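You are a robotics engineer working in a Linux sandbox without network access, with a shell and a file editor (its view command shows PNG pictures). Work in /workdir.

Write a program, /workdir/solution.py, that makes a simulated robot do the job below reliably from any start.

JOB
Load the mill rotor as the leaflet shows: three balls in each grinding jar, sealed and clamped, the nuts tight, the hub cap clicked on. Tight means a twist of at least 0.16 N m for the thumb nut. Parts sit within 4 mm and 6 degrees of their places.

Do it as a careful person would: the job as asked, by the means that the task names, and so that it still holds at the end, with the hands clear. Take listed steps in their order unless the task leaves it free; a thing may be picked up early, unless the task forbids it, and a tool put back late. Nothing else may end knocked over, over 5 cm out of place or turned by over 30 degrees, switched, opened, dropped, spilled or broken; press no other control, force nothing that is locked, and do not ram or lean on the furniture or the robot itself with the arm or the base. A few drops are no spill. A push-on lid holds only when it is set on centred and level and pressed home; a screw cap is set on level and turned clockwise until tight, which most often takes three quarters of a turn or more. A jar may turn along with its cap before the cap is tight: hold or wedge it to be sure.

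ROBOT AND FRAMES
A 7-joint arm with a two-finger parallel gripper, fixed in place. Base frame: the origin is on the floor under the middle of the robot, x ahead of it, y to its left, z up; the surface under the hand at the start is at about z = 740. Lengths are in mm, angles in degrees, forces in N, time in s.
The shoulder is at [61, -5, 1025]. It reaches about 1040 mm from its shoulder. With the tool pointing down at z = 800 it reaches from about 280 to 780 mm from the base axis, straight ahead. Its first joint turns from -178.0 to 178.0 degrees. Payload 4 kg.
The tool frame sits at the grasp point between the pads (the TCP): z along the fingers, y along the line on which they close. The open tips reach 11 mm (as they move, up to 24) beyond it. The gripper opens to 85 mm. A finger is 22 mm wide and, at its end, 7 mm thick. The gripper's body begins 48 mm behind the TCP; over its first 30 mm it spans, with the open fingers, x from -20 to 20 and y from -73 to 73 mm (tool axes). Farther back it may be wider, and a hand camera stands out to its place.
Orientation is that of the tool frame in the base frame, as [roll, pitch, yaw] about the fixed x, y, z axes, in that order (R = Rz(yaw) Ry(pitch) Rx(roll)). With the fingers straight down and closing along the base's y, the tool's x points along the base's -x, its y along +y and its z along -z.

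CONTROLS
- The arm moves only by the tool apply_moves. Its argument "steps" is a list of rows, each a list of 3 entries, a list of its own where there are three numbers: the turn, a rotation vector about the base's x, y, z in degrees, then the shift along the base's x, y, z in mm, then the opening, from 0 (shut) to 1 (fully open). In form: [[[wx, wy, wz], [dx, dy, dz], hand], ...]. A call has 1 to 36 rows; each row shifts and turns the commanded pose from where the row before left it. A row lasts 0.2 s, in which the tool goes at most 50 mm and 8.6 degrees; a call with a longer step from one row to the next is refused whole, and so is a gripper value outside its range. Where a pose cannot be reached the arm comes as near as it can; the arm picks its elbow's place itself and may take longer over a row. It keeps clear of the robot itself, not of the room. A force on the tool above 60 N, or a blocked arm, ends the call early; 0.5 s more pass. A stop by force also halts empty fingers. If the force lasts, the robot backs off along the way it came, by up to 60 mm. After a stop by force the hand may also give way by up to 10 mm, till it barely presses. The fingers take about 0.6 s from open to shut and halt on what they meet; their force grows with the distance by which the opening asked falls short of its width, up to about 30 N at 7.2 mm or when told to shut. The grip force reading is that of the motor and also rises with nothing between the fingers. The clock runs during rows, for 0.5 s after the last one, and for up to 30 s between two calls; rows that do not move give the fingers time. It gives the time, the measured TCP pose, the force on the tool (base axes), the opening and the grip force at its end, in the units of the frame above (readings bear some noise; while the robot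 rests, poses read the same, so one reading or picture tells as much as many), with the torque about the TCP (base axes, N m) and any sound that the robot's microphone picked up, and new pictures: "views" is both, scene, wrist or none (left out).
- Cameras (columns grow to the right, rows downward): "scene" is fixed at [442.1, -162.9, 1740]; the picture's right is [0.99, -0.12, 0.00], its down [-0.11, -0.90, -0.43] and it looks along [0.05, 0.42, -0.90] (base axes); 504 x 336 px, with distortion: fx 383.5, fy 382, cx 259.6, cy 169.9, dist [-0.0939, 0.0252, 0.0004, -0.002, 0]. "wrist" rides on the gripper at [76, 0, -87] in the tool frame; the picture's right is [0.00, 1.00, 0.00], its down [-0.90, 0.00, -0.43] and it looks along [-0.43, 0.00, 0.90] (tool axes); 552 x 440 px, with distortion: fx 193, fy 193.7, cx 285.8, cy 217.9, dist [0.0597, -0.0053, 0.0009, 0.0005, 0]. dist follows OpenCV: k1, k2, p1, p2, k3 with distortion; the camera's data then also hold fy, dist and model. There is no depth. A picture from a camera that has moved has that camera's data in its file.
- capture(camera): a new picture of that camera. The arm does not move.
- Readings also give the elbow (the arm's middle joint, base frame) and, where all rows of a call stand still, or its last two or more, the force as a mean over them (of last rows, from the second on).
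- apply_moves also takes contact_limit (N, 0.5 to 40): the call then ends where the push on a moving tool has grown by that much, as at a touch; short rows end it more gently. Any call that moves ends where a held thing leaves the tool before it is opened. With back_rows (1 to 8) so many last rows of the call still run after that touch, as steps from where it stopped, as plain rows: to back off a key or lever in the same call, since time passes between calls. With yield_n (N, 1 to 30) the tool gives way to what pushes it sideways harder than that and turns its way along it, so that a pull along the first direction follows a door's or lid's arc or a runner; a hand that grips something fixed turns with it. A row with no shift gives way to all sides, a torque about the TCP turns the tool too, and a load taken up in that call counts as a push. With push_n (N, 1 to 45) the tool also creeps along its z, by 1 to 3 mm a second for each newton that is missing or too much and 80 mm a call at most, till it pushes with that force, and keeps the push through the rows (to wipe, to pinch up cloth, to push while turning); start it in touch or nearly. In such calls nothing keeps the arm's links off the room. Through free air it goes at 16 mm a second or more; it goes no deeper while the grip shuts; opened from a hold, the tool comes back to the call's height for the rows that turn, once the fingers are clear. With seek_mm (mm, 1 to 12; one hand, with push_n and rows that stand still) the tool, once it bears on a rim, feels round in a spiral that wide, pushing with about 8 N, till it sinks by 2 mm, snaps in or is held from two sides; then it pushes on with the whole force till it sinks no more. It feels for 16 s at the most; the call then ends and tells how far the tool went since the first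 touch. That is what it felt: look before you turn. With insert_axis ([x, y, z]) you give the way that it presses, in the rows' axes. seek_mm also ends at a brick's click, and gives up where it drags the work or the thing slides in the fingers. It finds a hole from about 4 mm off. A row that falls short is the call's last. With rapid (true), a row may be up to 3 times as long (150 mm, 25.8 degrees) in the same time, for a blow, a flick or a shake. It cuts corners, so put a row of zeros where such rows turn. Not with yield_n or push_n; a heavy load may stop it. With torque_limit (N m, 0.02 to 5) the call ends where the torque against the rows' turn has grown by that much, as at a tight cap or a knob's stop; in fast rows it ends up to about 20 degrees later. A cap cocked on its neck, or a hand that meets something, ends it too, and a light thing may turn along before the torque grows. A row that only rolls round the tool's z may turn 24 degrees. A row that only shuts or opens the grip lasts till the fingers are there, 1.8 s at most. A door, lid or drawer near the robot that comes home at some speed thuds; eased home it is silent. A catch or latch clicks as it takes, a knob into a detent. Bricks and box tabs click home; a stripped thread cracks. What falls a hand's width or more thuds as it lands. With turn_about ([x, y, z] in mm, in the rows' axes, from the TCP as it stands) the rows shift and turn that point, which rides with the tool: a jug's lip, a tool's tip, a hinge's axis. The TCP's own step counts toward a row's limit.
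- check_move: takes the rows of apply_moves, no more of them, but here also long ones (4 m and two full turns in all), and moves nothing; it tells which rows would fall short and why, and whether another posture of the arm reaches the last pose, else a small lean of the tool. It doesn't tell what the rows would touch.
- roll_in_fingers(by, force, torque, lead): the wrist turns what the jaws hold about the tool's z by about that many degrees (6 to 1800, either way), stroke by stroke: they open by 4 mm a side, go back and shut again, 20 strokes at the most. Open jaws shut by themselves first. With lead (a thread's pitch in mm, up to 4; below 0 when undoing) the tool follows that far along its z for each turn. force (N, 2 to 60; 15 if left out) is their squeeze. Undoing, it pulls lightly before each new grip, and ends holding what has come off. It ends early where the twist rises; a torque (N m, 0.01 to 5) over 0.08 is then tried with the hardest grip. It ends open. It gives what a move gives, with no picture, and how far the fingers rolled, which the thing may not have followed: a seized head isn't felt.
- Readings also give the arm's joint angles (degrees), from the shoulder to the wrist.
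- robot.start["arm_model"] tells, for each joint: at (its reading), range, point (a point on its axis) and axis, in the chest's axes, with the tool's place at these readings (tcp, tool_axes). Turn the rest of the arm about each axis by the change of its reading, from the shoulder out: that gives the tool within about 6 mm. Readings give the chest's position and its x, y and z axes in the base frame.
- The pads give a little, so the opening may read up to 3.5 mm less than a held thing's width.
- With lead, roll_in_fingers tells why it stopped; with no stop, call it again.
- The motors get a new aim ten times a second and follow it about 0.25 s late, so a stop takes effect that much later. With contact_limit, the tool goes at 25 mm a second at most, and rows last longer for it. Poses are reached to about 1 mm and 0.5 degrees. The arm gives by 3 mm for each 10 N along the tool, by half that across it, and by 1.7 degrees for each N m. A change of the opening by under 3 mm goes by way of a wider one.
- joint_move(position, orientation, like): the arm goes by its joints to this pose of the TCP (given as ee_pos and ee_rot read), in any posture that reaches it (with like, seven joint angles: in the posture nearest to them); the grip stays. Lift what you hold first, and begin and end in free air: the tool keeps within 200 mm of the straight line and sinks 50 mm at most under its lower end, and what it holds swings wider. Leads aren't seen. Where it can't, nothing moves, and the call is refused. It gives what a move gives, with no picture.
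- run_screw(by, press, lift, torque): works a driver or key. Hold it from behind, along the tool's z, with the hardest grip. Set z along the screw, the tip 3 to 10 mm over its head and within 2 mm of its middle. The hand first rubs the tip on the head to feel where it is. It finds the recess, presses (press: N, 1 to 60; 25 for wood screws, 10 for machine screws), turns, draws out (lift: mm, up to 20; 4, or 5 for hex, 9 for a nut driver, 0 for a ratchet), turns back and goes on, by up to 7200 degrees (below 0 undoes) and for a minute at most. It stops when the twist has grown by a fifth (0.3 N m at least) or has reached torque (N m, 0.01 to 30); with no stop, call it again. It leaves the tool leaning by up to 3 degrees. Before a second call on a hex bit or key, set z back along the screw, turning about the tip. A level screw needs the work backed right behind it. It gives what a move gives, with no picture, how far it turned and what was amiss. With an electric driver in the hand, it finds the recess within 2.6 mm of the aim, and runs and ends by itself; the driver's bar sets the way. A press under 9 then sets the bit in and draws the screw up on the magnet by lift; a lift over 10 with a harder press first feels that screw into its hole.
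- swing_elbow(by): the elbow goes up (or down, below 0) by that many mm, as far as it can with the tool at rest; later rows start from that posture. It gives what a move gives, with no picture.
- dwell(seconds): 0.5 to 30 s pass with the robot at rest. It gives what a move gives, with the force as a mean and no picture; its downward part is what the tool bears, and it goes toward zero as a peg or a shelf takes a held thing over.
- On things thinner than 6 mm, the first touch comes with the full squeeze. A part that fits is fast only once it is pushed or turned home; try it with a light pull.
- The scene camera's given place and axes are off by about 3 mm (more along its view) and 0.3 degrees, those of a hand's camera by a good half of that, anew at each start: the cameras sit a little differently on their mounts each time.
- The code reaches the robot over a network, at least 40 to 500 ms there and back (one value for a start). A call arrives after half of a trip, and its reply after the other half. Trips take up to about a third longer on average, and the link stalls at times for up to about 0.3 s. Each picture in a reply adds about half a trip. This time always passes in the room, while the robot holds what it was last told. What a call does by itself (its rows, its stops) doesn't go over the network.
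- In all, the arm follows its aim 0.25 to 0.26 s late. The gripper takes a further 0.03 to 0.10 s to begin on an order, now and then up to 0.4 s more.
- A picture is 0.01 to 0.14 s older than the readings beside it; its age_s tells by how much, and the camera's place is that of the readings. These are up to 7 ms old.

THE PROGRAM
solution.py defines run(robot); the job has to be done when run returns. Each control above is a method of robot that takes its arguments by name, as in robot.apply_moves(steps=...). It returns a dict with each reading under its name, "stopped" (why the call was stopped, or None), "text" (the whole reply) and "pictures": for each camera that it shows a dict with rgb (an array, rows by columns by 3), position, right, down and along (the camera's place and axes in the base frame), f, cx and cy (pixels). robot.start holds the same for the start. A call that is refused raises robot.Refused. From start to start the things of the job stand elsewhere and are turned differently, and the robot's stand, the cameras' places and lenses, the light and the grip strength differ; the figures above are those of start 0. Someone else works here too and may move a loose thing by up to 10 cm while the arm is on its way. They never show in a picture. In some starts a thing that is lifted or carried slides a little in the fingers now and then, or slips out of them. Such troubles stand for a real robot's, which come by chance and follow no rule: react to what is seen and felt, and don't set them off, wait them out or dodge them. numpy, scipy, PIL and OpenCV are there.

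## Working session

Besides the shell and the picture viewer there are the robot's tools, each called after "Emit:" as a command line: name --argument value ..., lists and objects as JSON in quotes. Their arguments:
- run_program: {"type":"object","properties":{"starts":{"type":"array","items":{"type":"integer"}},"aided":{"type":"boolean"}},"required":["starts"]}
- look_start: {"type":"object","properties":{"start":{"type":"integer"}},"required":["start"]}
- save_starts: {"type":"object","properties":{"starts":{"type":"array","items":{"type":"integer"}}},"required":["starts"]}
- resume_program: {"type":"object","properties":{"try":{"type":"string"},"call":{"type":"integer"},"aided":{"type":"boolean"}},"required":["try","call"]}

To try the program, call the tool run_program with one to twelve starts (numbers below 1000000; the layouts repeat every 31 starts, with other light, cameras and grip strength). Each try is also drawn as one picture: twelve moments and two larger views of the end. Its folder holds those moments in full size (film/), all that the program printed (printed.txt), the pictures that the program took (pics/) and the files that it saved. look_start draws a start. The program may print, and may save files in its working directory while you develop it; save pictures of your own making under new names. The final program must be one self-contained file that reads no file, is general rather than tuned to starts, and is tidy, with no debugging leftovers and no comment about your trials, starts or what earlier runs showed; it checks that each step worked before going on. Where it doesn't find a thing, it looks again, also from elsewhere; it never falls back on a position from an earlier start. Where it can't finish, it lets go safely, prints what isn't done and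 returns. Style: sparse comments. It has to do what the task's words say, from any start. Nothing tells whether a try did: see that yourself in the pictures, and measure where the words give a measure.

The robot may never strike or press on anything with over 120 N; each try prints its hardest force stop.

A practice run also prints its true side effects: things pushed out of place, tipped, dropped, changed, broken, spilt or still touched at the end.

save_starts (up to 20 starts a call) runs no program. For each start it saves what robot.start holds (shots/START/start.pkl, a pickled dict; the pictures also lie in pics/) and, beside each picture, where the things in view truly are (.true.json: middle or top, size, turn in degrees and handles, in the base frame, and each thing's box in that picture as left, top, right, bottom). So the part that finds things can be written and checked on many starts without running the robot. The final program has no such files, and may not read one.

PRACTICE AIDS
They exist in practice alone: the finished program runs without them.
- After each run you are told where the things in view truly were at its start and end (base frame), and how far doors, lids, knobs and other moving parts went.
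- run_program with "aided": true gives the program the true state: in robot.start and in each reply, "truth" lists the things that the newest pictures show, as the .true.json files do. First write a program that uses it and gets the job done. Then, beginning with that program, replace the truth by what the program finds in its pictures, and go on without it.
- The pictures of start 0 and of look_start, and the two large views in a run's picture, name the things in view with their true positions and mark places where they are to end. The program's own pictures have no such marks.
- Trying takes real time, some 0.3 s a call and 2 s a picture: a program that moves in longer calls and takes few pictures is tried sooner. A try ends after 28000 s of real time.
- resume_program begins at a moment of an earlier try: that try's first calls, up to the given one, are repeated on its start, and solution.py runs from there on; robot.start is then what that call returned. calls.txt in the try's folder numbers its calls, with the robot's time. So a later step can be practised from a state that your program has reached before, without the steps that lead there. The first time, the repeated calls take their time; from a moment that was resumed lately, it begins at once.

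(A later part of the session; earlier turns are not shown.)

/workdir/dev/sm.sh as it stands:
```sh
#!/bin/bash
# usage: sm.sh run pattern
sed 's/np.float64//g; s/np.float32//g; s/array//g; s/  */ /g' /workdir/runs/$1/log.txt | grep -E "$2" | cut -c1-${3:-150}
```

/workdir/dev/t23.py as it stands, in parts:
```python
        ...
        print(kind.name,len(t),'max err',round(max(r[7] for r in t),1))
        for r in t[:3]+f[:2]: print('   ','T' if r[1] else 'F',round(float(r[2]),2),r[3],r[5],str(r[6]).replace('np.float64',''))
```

```bash
cd /workdir/dev; for s in 30 25; do echo == $s; ./sm.sh 026_start$s "" 150 | awk '/PLAN thumb/{f=1} f' | grep -E "PLAN|TROUBLE|grip|^ thumb|hover t[h]|RIGHT|anyhow|held" | head -60; done
```

```text
== 30
PLAN thumb nut (-58.0, 43.0) 5.1 False (28.5, 3, 14, 0, 0, 0) -43 168
hover thumb nut [546.21 -22.88 740. ] [(([-0.51, 0.06]), 0.98)]
grip 27.4 28.5
held thumb nut [-0.38 -0.01 27.4 ] 0.1 [-0.54 0.08 0.22] 0.91 TRUE [-0.09 0.38 0.3 ] [884.0, 900.0]
PLAN thumb nut (-58.0, -43.0) 2.4 False (28.5, 3, 14, 0, 0, 0) 139 160
hover thumb nut [627.27 -13.14 740. ] [(([-0.01, -0.15]), 1.0)]
grip 28.5 28.5
held thumb nut [ 0.41 0. 26.8 ] 0.1 [-0.29 0.14 -0.41] 0.87 TRUE [-0.46 -0.23 0.3 ] [883.0, 900.0]
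PLAN thumb nut (58.0, 43.0) 2.7 False (28.5, 3, 14, 0, 0, 0) 130 172
hover thumb nut [489.44 2.94 740. ] [(([ 0.19, -0.5 ]), 0.98)]
grip 27.8 28.5
held thumb nut [-0.16 -0.01 27.5 ] -0.2 [-0.08 0.16 -0.1 ] 0.76 TRUE [-0.29 0.19 0.2 ] [884.0, 900.0]
PLAN thumb nut (58.0, -43.0) 11.9 False (28.5, 3, 14, 40, 0, 0) 42 111
hover thumb nut [934.8 190.25 748. ] [(([3.16, 2.77]), 0.57)]
grip 0.1 28.5
TROUBLE the fingers did not close on the thumb nut 
anyhow thumb nut [946.2 197.38 748. ] 0.88/3/37 0.87/4/60 0.77/4/34 0.76/4/67 0.65/36/-139 0.64/36/-140
 thumb nut 0.83[946. 197. 748.]
PLAN thumb nut (58.0, -43.0) 8.6 True (28.5, 3, 14, 48, 0, 0) 43 80
hover thumb nut [946.2 197.38 748. ] [(([2.8 , 2.55]), 0.7)]
grip 0.1 28.5
TROUBLE the fingers did not close on the thumb nut 
anyhow thumb nut [957.03 206.41 748. ] 0.54/6/0 0.44/5/112 0.42/3/101 0.37/36/-140 0.37/38/-102 0.36/37/-143
 thumb nut 0.50[957. 206. 748.]
PLAN thumb nut (58.0, -43.0) 13.2 True (28.5, 3, 14, 48, 0, 0) 43 -35
hover thumb nut [957.03 206.41 748. ] [(([3.48, 2.6 ]), 0.82)]
grip 0.2 28.5
TROUBLE the fingers did not close on the thumb nut 
anyhow thumb nut [971.93 218.44 740. ] 0.60/1/79 0.60/1/-27 0.60/1/48 0.59/0/13 0.35/43/-170 0.35/44/-164
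 thumb nut 0.54[972. 218. 740.]
TROUBLE there is no way to take the thumb nut 
anyhow thumb nut [971.93 218.76 740. ] 0.72/1/27 0.70/1/53 0.69/1/36 0.68/1/67 0.45/78/-135 0.44/78/-132
 thumb nut 0.78[972. 219. 740.]
TROUBLE there is no way to take the thumb nut 
anyhow thumb nut [971.97 218.55 740. ] 0.67/1/30 0.66/1/40 0.66/1/3 0.65/1/29 0.48/80/-146 0.47/80/-146
 thumb nut 0.75[972. 219. 740.]
TROUBLE there is no way to take the thumb nut 
anyhow thumb nut [971.93 218.67 740. ] 0.69/1/40 0.68/1/91 0.68/1/86 0.66/1/60 0.34/39/-141 0.33/145/32
 thumb nut 0.74[972. 219. 740.]
TROUBLE there is no way to take the thumb nut 
anyhow thumb nut [971.94 218.29 740. ] 0.68/1/54 0.68/1/50 0.66/1/46 0.65/1/53 0.38/78/-132 0.37/40/-141
 thumb nut 0.77[972. 218. 740.]
TROUBLE there is no way to take the thumb nut 
anyhow thumb nut [971.88 218.44 740. ] 0.69/2/19 0.67/1/39 0.67/1/42 0.66/2/33 0.36/41/-170 0.35/42/-168
 thumb nut 0.77[972. 218. 740.]
PLAN thumb nut (58.0, -43.0) 13.6 True (28.5, 3, 14, 64, 0, 0) 43 90
hover thumb nut [971.88 218.44 740. ] [(([-0.31, -0.11]), 1.0)]
grip 28.0 28.5
PLAN thumb nut (58.0, -43.0) 3.2 False (28.5, 3, 14, 0, 0, 0) 90 165
hover thumb nut [580.12 -0.39 740. ] [(([ 0.76, -0.07]), 0.98)]
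grip 27.8 28.5
held thumb nut [ 0.38 0.01 26.7 ] -0.1 [-0.22 0.18 -0.61] 0.86 TRUE [-0.22 0.18 0.2 ] [885.0, 901.0]
== 25
PLAN thumb nut (-58.0, 43.0) 3.8 False (28.5, 3, 14, 0, 0, 0) 48 165
hover thumb nut [640.25 -23.36 740. ] [(([-0.03, -0.17]), 0.88)]
grip 27.3 28.5
held thumb nut [ 0.81 -0. 27.1 ] 0.1 [-0.27 0.02 -0.88] 0.89 TRUE [0.08 0.32 0.4 ] [883.0, 900.0]
PLAN thumb nut (-58.0, -43.0) 7.9 False (28.5, 3, 14, 24, 0, 0) 120 89
hover thumb nut [621.84 96.94 740. ] [(([0.12, 0.05]), 0.9)]
grip 28.6 28.5
TROUBLE the thumb nut has slipped 
TROUBLE stopped in row 2: the held thing left the tool; the commanded pose is now the measured one 
 thumb nut 0.87[621. 99. 740.] 0.86[728. 24. 740.] 0.79[682. 71. 740.]
PLAN thumb nut (-58.0, -43.0) 8.0 False (28.5, 3, 14, 16, 0, 0) 30 77
hover thumb nut [621.11 98.59 740. ] [(([ 0.21, -0.21]), 0.92)]
grip 0.0 28.5
TROUBLE the fingers did not close on the thumb nut 
anyhow thumb nut [681.37 142.01 740. ] 0.75/2/100 0.73/5/137 0.70/4/128 0.69/7/77 0.68/6/75 0.54/13/73
 thumb nut 0.88[728. 24. 740.] 0.83[682. 72. 740.] 0.82[681. 142. 740.]
PLAN thumb nut (-58.0, -43.0) 8.0 False (28.5, 3, 14, 16, 0, 0) 27 77
hover thumb nut [682.14 71.68 740. ] [(([-0.14, -0.38]), 0.88)]
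grip 28.8 28.5
held thumb nut [-3.25 0.03 29.34] 16.0 [-0.16 0.07 -0.05] 0.95 TRUE [-0.16 -0.33 0.5 ] [883.0, 900.0]
PLAN thumb nut (58.0, 43.0) 5.2 False (28.5, 3, 14, 0, 0, 0) -27 174
hover thumb nut [681.37 142.01 740. ] [(([-0.2 , -0.07]), 0.82)]
grip 28.8 28.5
TROUBLE stopped in row 8: the held thing left the tool; the commanded pose is now the measured one 
anyhow thumb nut [605.84 194.76 748. ] 0.47/169/-124 0.41/21/53 0.41/167/-127 0.41/167/-124 0.36/51/72 0.35/79/58
 thumb nut 0.87[728. 24. 740.] 0.47[603. 191. 764.]180
PLAN thumb nut (58.0, 43.0) 6.0 False (28.5, 3, 14, 0, 0, 0) -38 174
hover thumb nut [728.05 24.01 740. ] [(([-0.07, -0.59]), 0.96)]
grip 28.7 28.5
held thumb nut [-0.73 0. 26.7 ] 0.1 [ 0.32 0.1 -1.26] 0.86 TRUE [0.03 0.1 0. ] [884.0, 900.0]
anyhow thumb nut [603.23 190.53 748. ] 0.41/170/-51 0.34/167/-156 0.31/88/-69 0.28/87/43 0.28/81/0 0.27/95/-61
RIGHT thumb nut [602.3 190.32 756. ] 180 -51 31.9 [28.4 2. 14. 60. 4. 0. ] 100 -> [620.05 104.21 768.94] 99 -30 -90.0
grip 23.4 28.4
TROUBLE the fingers did not close on the thumb nut 
anyhow thumb nut [604.5 194.33 748. ] 0.50/169/-127 0.49/169/-128 0.48/168/-127 0.44/168/-131 0.44/20/46 0.37/24/43
 thumb nut 0.50[602. 190. 764.]180
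anyhow thumb nut [601.91 190.19 748. ] 0.40/172/-58 0.34/168/-156 0.33/167/-155 0.33/85/43 0.29/11/-92 0.27/93/-141
RIGHT thumb nut [600.38 190.06 756. ] 180 -58 31.8 [28.4 2. 14. 60. 4. 0. ] 90 -> [620.32 102.34 768.94] 99 -30 -90.0
grip 19.9 28.4
TROUBLE the fingers did not close on the thumb nut 
anyhow thumb nut [600.53 194.21 748. ] 0.49/169/-125 0.49/168/-124 0.49/169/-126 0.48/169/-129 0.42/23/54 0.35/23/51
 thumb nut 0.49[598. 190. 764.]180
anyhow thumb nut [597.8 190.38 748. ] 0.40/172/-69 0.37/168/-153 0.30/94/-140 0.28/90/-58 0.26/89/10 0.26/80/-66
RIGHT thumb nut [596.98 190.26 756. ] 180 -69 32.8 [ 28.4 2. 14. -35. -4. 0. ] -100 -> [458.39 448.8 765.41] -43 55 90.0
grip 16.9 28.4
TROUBLE the fingers did not close on the thumb nut 
anyhow thumb nut [596.65 190.03 748. ] 0.31/98/-145 0.30/89/30 0.28/7/-114 0.27/76/45 0.26/76/34 0.24/144/141
anyhow thumb nut [596.54 191.3 740. ] 0.63/6/-132 0.55/178/-93 0.48/176/-156 0.48/175/-163 0.44/21/-2 0.44/15/12
anyhow thumb nut [596.54 191.3 748. ] 0.32/97/-144 0.31/48/-46 0.27/9/-172 0.27/86/35 0.25/92/35 0.25/144/139
 thumb nut 0.63[598. 190. 740.]
TROUBLE there is no way to take the thumb nut 
anyhow thumb nut [1178.29 -159.1 740. ] 0.48/6/148 0.44/100/150 0.42/16/134 0.42/16/139 0.42/172/-102 0.41/16/135
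anyhow thumb nut [596.54 191.33 740. ] 0.55/176/-146 0.50/21/-141 0.47/32/-141 0.44/23/35 0.36/95/38 0.36/21/44
anyhow thumb nut [596.54 191.33 748. ] 0.47/168/-128 0.41/168/-127 0.36/18/39 0.36/23/-146 0.35/18/38 0.33/60/-142
 thumb nut 0.55[597. 189. 756.]180 0.31[1178. -159. 740.]
anyhow thumb nut [596.91 188.87 740. ] 0.57/178/-148 0.40/167/-130 0.36/93/-74 0.35/40/-83 0.34/35/111 0.32/36/118
TROUBLE there is no way to take the fallen thumb nut 
anyhow thumb nut [600.36 191.37 748. ] 0.40/169/-134 0.37/165/-140 0.36/166/-137 0.36/163/-141 0.35/165/-140 0.32/52/-141
anyhow thumb nut [596.44 191.32 740. ] 0.60/7/-164 0.54/172/-140 0.54/173/-140 0.53/172/-148 0.53/172/-133 0.47/31/-150
anyhow thumb nut [596.44 191.32 748. ] 0.42/169/-135 0.37/163/-140 0.37/165/-138 0.33/166/-142 0.30/48/-145 0.29/59/-141
```

```bash
cd /workdir/dev; ./sm.sh 026_start25 "" 150 | awk '/no way to take the fallen/{f=1} f' | grep -E "PLAN|TROUBLE|grip|^ thumb|hover t[h]|RIGHT|held|verify|close" | head -30; cat t10.py; ls ../runs/026_start25/*close* | head -20; n=$(./sm.sh 026_start22 "over t=" | grep -n "" | tail -5); echo $n; grep -n "shifted" -B8 ../runs/026_start22/log.txt | grep "^[0-9]*-\[" 
```

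```text
TROUBLE there is no way to take the fallen thumb nut 
 thumb nut 0.60[597. 189. 740.]
TROUBLE there is no way to take the thumb nut 
 thumb nut 0.50[598. 190. 764.]180
[201 close t=1601 call 611]
[202 close t=1606 call 612]
[203 close t=1610 call 613]
RIGHT thumb nut [597.42 189.94 756. ] 180 -85 33.5 [28.4 2. 14. 60. 4. 0. ] -20 -> [620.7 70.54 768.94] -81 -30 -90.0
grip 27.6 28.4
[204 close t=1634 call 624]
[205 close t=1638 call 625]
[206 close t=1642 call 626]
RIGHT thumb nut [613.58 93.61 754.25] 89 98 9.2 [ 28.4 6.29 14. -15. 8. 0. ] 98 -> [620.58 71.3 766.19] 99 60 14.048141201269743
grip 28.8 28.4
[207 close t=1676 call 639]
[208 close t=1680 call 640]
[209 close t=1684 call 641]
PLAN thumb nut (58.0, -43.0) 9.7 False (28.5, 3, 14, 24, 0, 0) -92 110
hover thumb nut [618.7 82.36 740. ] [(([-0.09, 0.18]), 0.96)]
grip 28.7 28.5
held thumb nut [-5.78 -0.01 29.1 ] 24.3 [ 0.05 0.08 -0.65] 0.58 TRUE [ 0.11 -0.57 0.19] [884.0, 900.0]
verify thumb nut [ 0.03 -0.03 0.15] -0.0 0.73
from lib import *
ims=[]
for f in sys.argv[1:]:
    f=glob.glob(f'/workdir/runs/{f}*.pkl')[0]; d=pickle.load(open(f,'rb'))
    if 'pic' in d:
        im=d['pic']['rgb'][:,:,::-1]
        im=im if 'survey' in f else cv2.resize(im[70:340,116:455],(552,440),interpolation=cv2.INTER_CUBIC)
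    else:
        im=cv2.applyColorMap(np.clip(d['heights'].astype(float)*4,0,255).astype(np.uint8),cv2.COLORMAP_JET); im[~d['table']&(d['heights']==0)]=0
        g=Grid(d['rotor'][0],520,2); K={k.name:k for k in KINDS}
        for k,ft,yaw,sc in d['parts']: im[Part(K[k],ft,yaw).distance(g.xy)<K[k].radius]=255
        im=im[::-1,::-1][81:]
    im=im.copy(); cv2.putText(im,f[14:-4],(4,16),0,.55,(0,0,255),2); ims.append(im)
cv2.imwrite('/workdir/v/a.png',tile(ims,3))
../runs/026_start25/104_close.pkl
../runs/026_start25/105_close.pkl
../runs/026_start25/106_close.pkl
../runs/026_start25/117_close.pkl
../runs/026_start25/118_close.pkl
../runs/026_start25/119_close.pkl
../runs/026_start25/135_close.pkl
../runs/026_start25/136_close.pkl
../runs/026_start25/137_close.pkl
../runs/026_start25/168_close.pkl
../runs/026_start25/169_close.pkl
../runs/026_start25/170_close.pkl
../runs/026_start25/201_close.pkl
../runs/026_start25/202_close.pkl
../runs/026_start25/203_close.pkl
../runs/026_start25/204_close.pkl
../runs/026_start25/205_close.pkl
../runs/026_start25/206_close.pkl
../runs/026_start25/207_close.pkl
../runs/026_start25/208_close.pkl
40:[78 hover t=851 call 413] 41:[89 hover t=904 call 430] 42:[90 over t=918 call 437] 43:[92 hover t=1050 call 488] 44:[93 over t=1060 call 493]
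191-[58 over t=554 call 287]
197-[59 over t=571 call 296]
```

```bash
cd /workdir/dev; python3 t10.py 026_start25/104 026_start25/105 026_start25/106 026_start25/201 026_start25/202 026_start25/203; sed -n "287,312p" ../runs/026_start22/calls.log | sed 's/  */ /g; s/\[ /[/g' | cut -c1-190
```

```text
287 554.0 13 [773.3 59.8 911.6] [179.8, -16.2, 68.3] F [-0.5, 0.8, 0.0] [-0.02, -0.01, 0.0] g 27.7 37.3 j [-12, 67, -51, 32, 32, 82, 57] 
288 555.6 4 [787.6 96.7 895.9] [179.8, -16.2, 68.3] F [0.1, -0.6, -0.7] [-0.01, 0.0, 0.02] g 27.7 37.9 j [-7, 70, -50, 26, 32, 83, 56] 
289 557.2 1 [787.3 96.9 893.6] [179.8, -16.2, 68.3] F [-0.5, -0.3, -1.1] [0.02, -0.03, 0.0] g 27.7 37.7 j [-7, 70, -50, 27, 32, 83, 56] 
290 558.2 1 [786.4 97.9 891.7] [179.8, -16.2, 68.3] F [0.1, -1.2, -0.5] [-0.01, -0.02, -0.01] g 27.7 37.8 j [-7, 70, -50, 28, 32, 82, 56] 
291 559.1 1 [786.3 98. 887.7] [179.8, -16.2, 68.3] F [0.9, 0.8, -0.8] [0.02, 0.02, -0.02] g 27.7 38.1 j [-8, 70, -49, 28, 32, 82, 56] 
292 560.7 9 {'contact_limit': 3} [787. 97.4 883.7] [179.8, -16.3, 68.3] F [2.0, -0.5, 0.9] [0.09, 0.01, 0.02] g 27.7 37.9 j [-8, 70, -49, 28, 32, 81, 56] stopped in row 5: the force on the t
293 564.4 15 [785.7 106. 883.3] [179.9, -16.6, -51.5] F [5.3, -0.2, 2.6] [-0.06, 0.13, 0.04] g 27.7 38.3 j [12, 65, -12, 30, 27, 80, -71] 
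294 566.0 5 [785.8 105.9 883.3] [-180.0, -16.4, -51.7] F [3.3, 0.3, -1.8] [0.01, -0.21, 0.03] g 27.7 38.0 j [12, 65, -12, 29, 27, 80, -71] 
295 567.0 2 [785.9 105.8 883.4] [179.8, -16.0, -51.5] F [5.7, 0.7, -11.0] [0.07, -0.29, 0.02] g 27.7 37.2 j [12, 66, -12, 28, 26, 81, -71] 
296 571.3 18 [771.9 62.2 912.3] [179.9, -16.3, 68.6] F [-0.1, -0.6, -0.9] [0.01, -0.01, -0.02] g 27.7 37.7 j [-12, 66, -48, 32, 28, 82, 58] 
297 572.8 4 [771.9 62.2 912.5] [179.9, -16.3, 68.6] F [-1.4, -0.4, -0.5] [0.02, 0.02, -0.05] g 27.7 38.0 j [-12, 66, -48, 32, 28, 82, 58] 
298 574.3 4 [772.2 63. 938.8] [179.9, -16.3, 68.6] F [0.5, -0.4, -1.0] [0.01, -0.01, 0.01] g 27.7 37.4 j [-10, 65, -47, 28, 28, 86, 59] 
299 577.1 10 [680.2 -159.2 792.2] [179.7, -16.3, 106.2] F [0.0, -0.3, -0.1] [0.0, -0.01, 0.0] g 27.7 37.3 j [-34, 75, -52, 39, 35, 85, 111] 
300 578.0 1 [680. -160. 787.6] [179.6, -16.3, 106.2] F [-0.8, 0.1, -0.1] [-0.04, -0.06, -0.02] g 27.7 38.1 j [-34, 75, -52, 40, 35, 85, 111] 
301 581.0 13 {'contact_limit': 4} [683.1 -160.4 770.4] [179.7, -16.3, 106.2] F [0.3, 0.1, 0.4] [0.0, 0.03, 0.02] g 27.7 37.6 j [-33, 77, -51, 39, 35, 84, 112] stopped in row 12: the force on
302 582.1 1 [682.2 -159.7 770.5] [179.7, -16.3, 106.2] F [-0.5, -0.2, -0.9] [0.01, 0.01, -0.03] g 42.7 0.0 j [-33, 76, -51, 39, 35, 84, 112] 
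303 583.1 2 [681.5 -160.8 802. ] [179.6, -16.2, 106.2] F [0.3, 0.3, 0.8] [-0.01, 0.0, 0.01] g 42.7 0.0 j [-33, 74, -51, 38, 34, 86, 112] 
304 586.0 11 [787.6 97.5 912.1] [179.7, -16.0, 68.4] F [-0.4, 0.5, 0.2] [-0.03, 0.02, 0.01] g 42.7 0.1 j [-6, 69, -45, 23, 28, 85, 58] 
305 586.8 1 [787.5 97.4 912.6] [179.6, -16.1, 68.5] F [-0.1, 0.1, 0.1] [0.02, -0.02, 0.02] g 42.7 0.1 j [-6, 68, -45, 24, 28, 85, 58] 
306 589.2 9 {'contact_limit': 6} [786. 97.4 877.8] [179.6, -16.1, 68.5] F [-0.4, -0.2, 0.6] [0.0, -0.02, 0.02] g 42.7 0.0 j [-8, 69, -45, 30, 28, 79, 57] 
307 590.1 1 [786. 97.8 878.1] [179.6, -16.1, 68.5] F [-0.2, 0.8, -0.9] [0.02, 0.03, 0.0] g 42.7 0.0 j [-8, 69, -45, 30, 28, 79, 57] 
308 591.1 1 [786. 97.8 878.1] [179.6, -16.1, 68.5] F [0.3, 0.1, 0.2] [-0.01, -0.04, -0.02] g 36.8 0.0 j [-8, 69, -45, 30, 28, 79, 57] 
309 592.0 1 [786. 97.8 878.1] [179.6, -16.1, 68.5] F [0.4, 0.2, -0.1] [0.0, -0.02, 0.03] g 36.8 0.0 j [-8, 69, -45, 30, 28, 79, 57] 
310 593.0 1 [786. 97.8 878.1] [179.6, -16.1, 68.5] F [-0.1, -0.1, -0.5] [-0.03, -0.01, 0.02] g 24.0 0.1 j [-8, 69, -45, 30, 28, 79, 57] 
311 594.4 4 [786. 97.8 878.1] [179.6, -16.1, 68.5] F [0.3, -0.3, 1.0] [0.01, 0.02, 0.0] g 24.0 0.0 j [-8, 69, -45, 30, 28, 79, 57] 
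312 595.5 1 [785.9 97.8 878.1] [179.6, -16.1, 68.5] F [0.0, -0.1, -0.9] [0.04, 0.0, -0.03] g 32.1 0.0 j [-8, 69, -45, 30, 28, 79, 57] 
```

View /workdir/v/a.png

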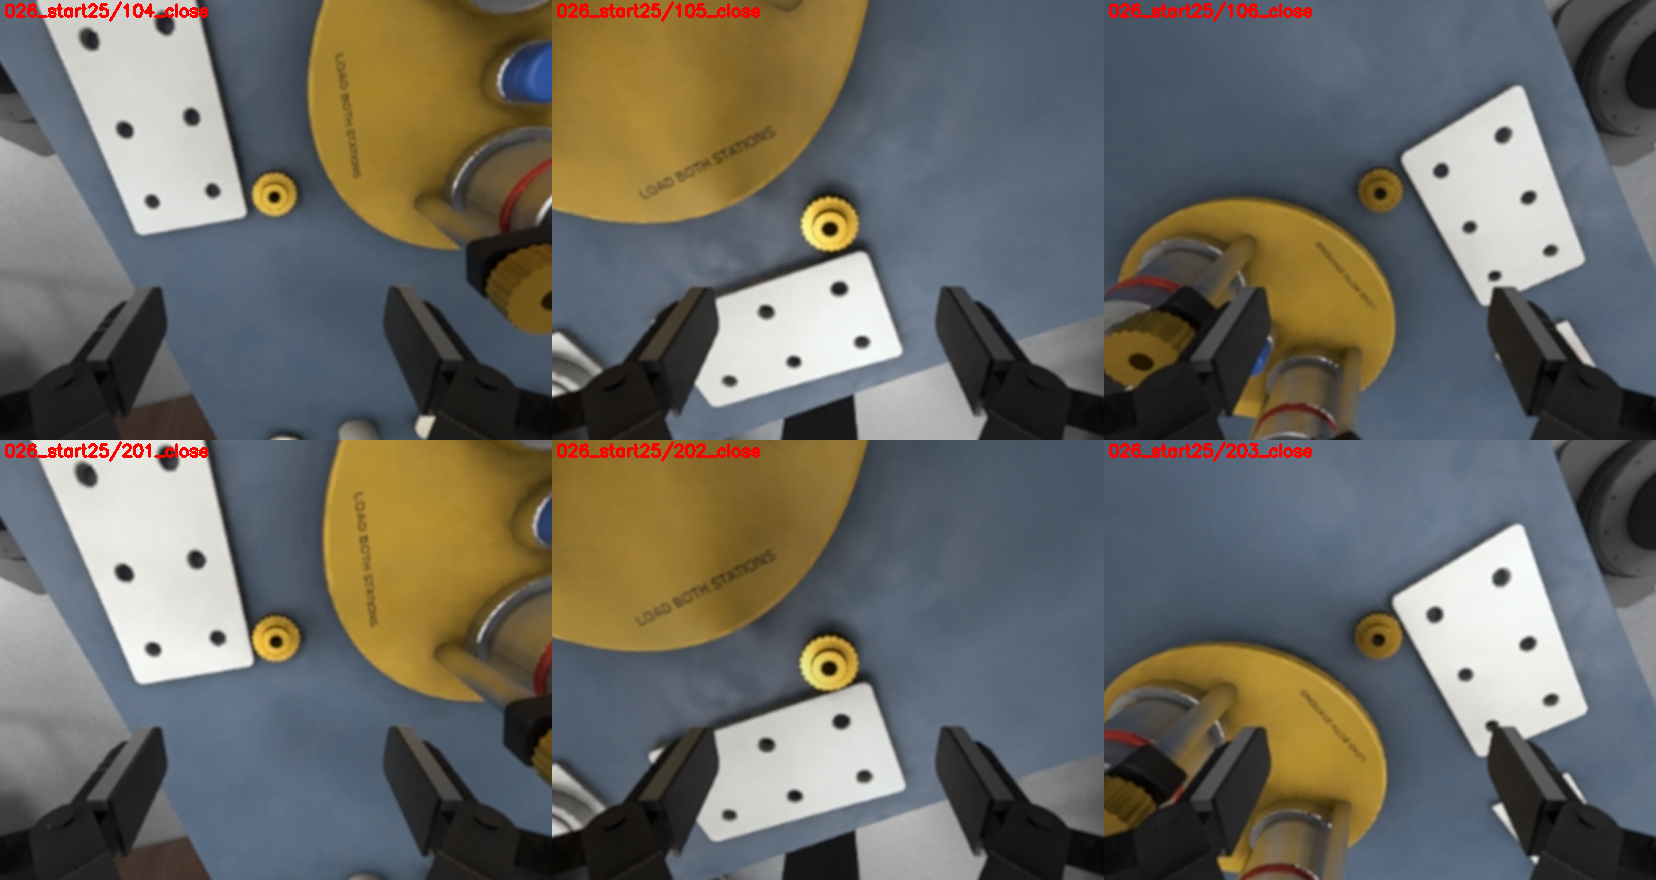

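```bash
cd /workdir/runs; for d in 01[6-9]* 020* 026*; do [ -f $d/log.txt ] && awk -v d=$d '/^PLAN/{k=$2" "$3} /TROUBLE/ && /slipped|left the tool|shifted/{sub(/; the comm.*/,""); sub(/TROUBLE /,""); sub(/ in the fingers/,""); sub(/: the held thing/,""); s=s" | "k": "$0} END{if(s)print d s}' $d/log.txt | sed 's/ ([-0-9.,]*//g' | cut -c1-260; done; ls -d 01[6-9]* 020* 026* | wc -l; cat */log.txt | grep "^tug" | sed 's/[][]//g' | awk '{print $4}' | sort -n | awk '{a[NR]=$1} END{for(i=NR-14;i<=NR;i++)printf "%s ",a[i]; print "n="NR, "median",a[int(NR/2)], "min", a[1]}'
```

```text
016_start12 | jar: the jar has shifted
017_start10 | lid: the lid has slipped | lid: stopped in row 3 left the tool
017_start11 | lid: stopped in row 9 left the tool | clamp bar: the clamp bar has slipped | clamp bar: the clamp bar has slipped | clamp bar: the clamp bar has slipped | thumb nut: stopped in row 7 left the tool
017_start4 | thumb nut: the thumb nut has slipped
020_start10 | jar: stopped in row 8 left the tool
020_start20 | clamp bar: the clamp bar has shifted
020_start21 | clamp bar: the clamp bar has shifted
020_start25 | thumb nut: stopped in row 7 left the tool
020_start26 | thumb nut: stopped in row 8 left the tool
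026_start10 | seal ring: the seal ring has shifted  | seal ring: the seal ring has slipped  | seal ring: stopped in row 4 left the tool | seal ring: stopped in row 13 left the tool
026_start20 | jar: the jar has shifted  | thumb nut: the thumb nut has slipped  | thumb nut: stopped in row 2 left the tool
026_start22 | thumb nut: the thumb nut has shifted 
026_start25 | thumb nut: the thumb nut has slipped  | thumb nut: stopped in row 2 left the tool | thumb nut: stopped in row 8 left the tool
41
-0.7 -0.7 -0.6 -0.6 -0.4 -0.3 -0.3 -0.3 -0.2 -0.2 -0.2 -0.1 -0.1 0.2 1.4 n=150 median -8.4 min -20.
```

```bash
cd /workdir/runs; for d in 020* 026*; do grep "^tug" $d/log.txt | sed 's/[][]//g' | awk -v d=$d '$4>-4.5{print d, $0}'; done; cat 02[06]*/log.txt | grep -c "^tug"; cd ../dev; python3 st.py 026; cat ../runs/026*/log.txt | grep TEXT | cut -c1-200; python3 t10.py 026_start30/010 026_start25/1{03,34}_b 026_start10/068 
```

```text
020_start21 tug  0.6  2.2 -2.6
026_start22 tug  3.3  0.3 -1.8
026_start4 tug  0.4  4.3 -4. 
84
026_start14 seal ring [0.42, -1.42, 10.6] seek [ 0.92 -0.42 -0.  ] stopped in row 2: it sank and bears again, or
026_start20 clamp bar [-1.02, -0.23, 5.7] seek [0.48 1.47 0.2 ] stopped in row 2: it sank and bears again, or is
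026_start28 clamp bar [0.59, -2.2, 21.1] seek [-0.11 -1.3   0.6 ] stopped in row 2: it sank and bears again, or
insert hub cap 12 lat rms/max 0.49 1.14 z [-1.7  -0.29  0.1   0.2   0.3 ]
insert jar 24 lat rms/max 0.77 1.31 z [-0.2 -0.1  0.   0.3  4.1]
insert seal ring 22 lat rms/max 0.8 1.48 z [-1.9  -0.29  0.    0.1  10.6 ]
insert lid 22 lat rms/max 1.03 1.74 z [-0.4 -0.2  0.   0.1  0.2]
insert clamp bar 22 lat rms/max 0.91 2.28 z [ 0.2  0.4  0.6  1.8 21.1]
insert nut 45 lat rms/max 0.59 1.69 z [-1.5  -1.   -0.5  -0.14  2.6 ]
verify hub cap 12 off [0.43 0.52 0.57 0.73] z -0.26 0.31 share [0.72 0.83 0.86 0.86 0.86]
verify jar 24 off [1.27 1.29 1.58 1.82] z -0.3 0.58 share [0.58 0.61 0.71 0.72 0.77]
verify seal ring 22 off [2.12 2.14 2.35 2.71] z -1.58 -0.49 share [0.48 0.48 0.53 0.55 0.56]
verify lid 22 off [2.07 2.18 2.39 2.55] z -0.67 0.56 share [0.78 0.82 0.83 0.85 0.86]
verify clamp bar 22 off [2.63 2.73 2.74 3.02] z -1.85 0.97 share [0.61 0.65 0.66 0.66 0.67]
verify thumb nut 44 off [0.84 0.92 0.93 1.86] z -0.21 0.33 share [0.65 0.71 0.73 0.73 0.78]
held hub cap 12 x [0.75 0.77 1.09] tilt [0.27 0.3  0.65] share [0.72 0.89 0.89 0.89]
held jar 25 x [1.28 1.47 6.62] tilt [0.81 0.82 1.73] share [0.45 0.66 0.7  0.7 ]
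held seal ring 24 x [1.06 1.37 3.36] tilt [1.92 2.15 3.31] share [0.49 0.53 0.59 0.6 ]
held lid 22 x [0.57 0.59 0.88] tilt [1.03 1.09 1.09] share [0.34 0.43 0.44 0.5 ]
held clamp bar 22 x [0.68 0.71 0.93] tilt [0.81 0.81 1.54] share [0.48 0.6  0.62 0.65]
held thumb nut 46 x [0.7  1.01 3.41] tilt [1.26 1.3  2.03] share [0.53 0.58 0.62 0.66]
hover hub cap [0.61 0.69 0.71 0.75 0.76 0.76]
hover jar [0.   0.51 0.52 0.55 0.64 0.69]
hover ball [0.56 0.58 0.58 0.6  0.62 0.62]
hover seal ring [0.1  0.71 0.74 0.77 0.78 0.8 ]
hover lid [0.   0.   0.62 0.74 0.8  0.81]
hover clamp bar [0.38 0.41 0.59 0.59 0.63 0.63]
hover thumb nut [0.   0.57 0.7  0.82 0.82 0.88]Traceback (most recent call last):
  File "/workdir/dev/t10.py", line 4, in <module>
    f=glob.glob(f'/workdir/runs/{f}*.pkl')[0]; d=pickle.load(open(f,'rb'))
      ~~~~~~~~~~~~~~~~~~~~~~~~~~~~~~~~~~~~^^^
IndexError: list index out of range
```

View /workdir/v/a.png

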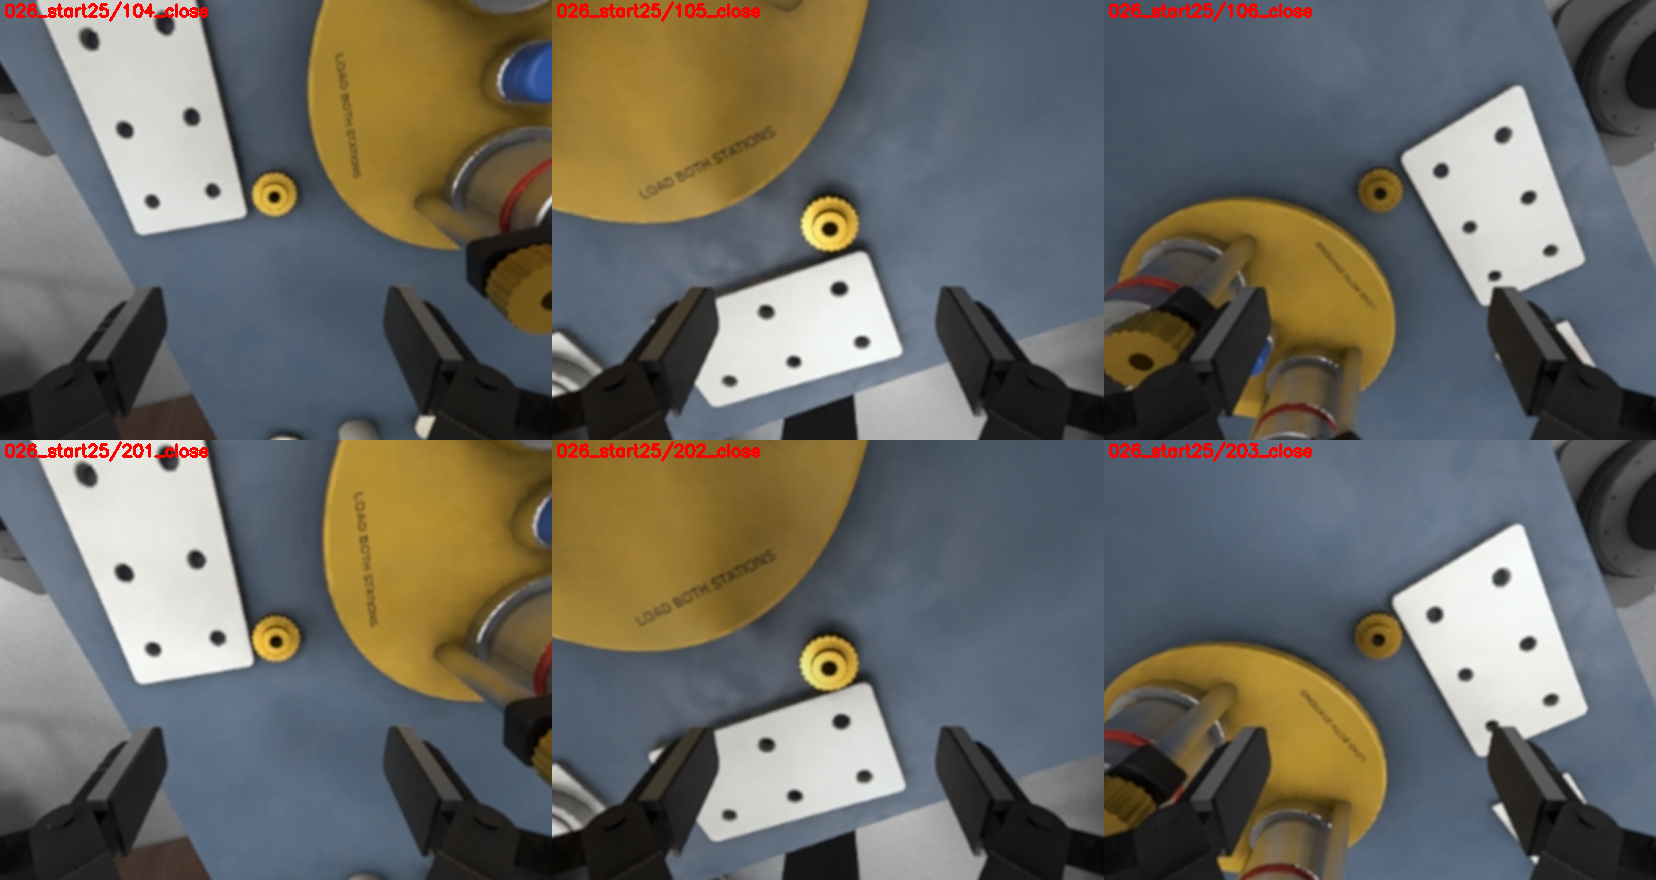

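```bash
cd /workdir/dev; ls ../runs/026_start25/*bench* | tr '\n' ' '; for d in ../runs/026*; do grep -B1 "^verify seal" $d/log.txt | sed 's/np.float64//g' | paste - - - | awk -v d=${d##*/} '{print d,$0}' | sed 's/  */ /g' | grep -E " 0\.(4|5[0-6])[0-9]?\s*(--)?$"; done
```

```text
../runs/026_start25/010_bench.pkl ../runs/026_start25/070_bench.pkl ../runs/026_start25/086_bench.pkl ../runs/026_start25/100_bench.pkl ../runs/026_start25/116_bench.pkl ../runs/026_start25/134_bench.pkl ../runs/026_start25/152_bench.pkl ../runs/026_start25/167_bench.pkl ../runs/026_start25/185_bench.pkl ../runs/026_start25/200_bench.pkl 026_start16 [36 done t=271 call 128]	verify seal ring [-1.28 -0.31 -1.58] 0.0 0.56	--
026_start16 [39 done t=296 call 142]	verify seal ring [ 0. -1.16 -1.24] 0.0 0.48	
026_start20 [38 done t=281 call 143]	verify seal ring [ 1.01 0.83 -0.71] 0.0 0.48	--
026_start25 [36 done t=269 call 122]	verify seal ring [-1.03 -0.37 -1.08] 0.0 0.53	--
026_start25 [39 done t=293 call 134]	verify seal ring [ 0.33 1.35 -1.05] 0.0 0.55	
```

```bash
cd /workdir/dev; python3 t10.py 026_start30/010 026_start25/100 026_start10/068 026_start16/039 026_start20/038 026_start10/069
```

```text
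(no output)
```

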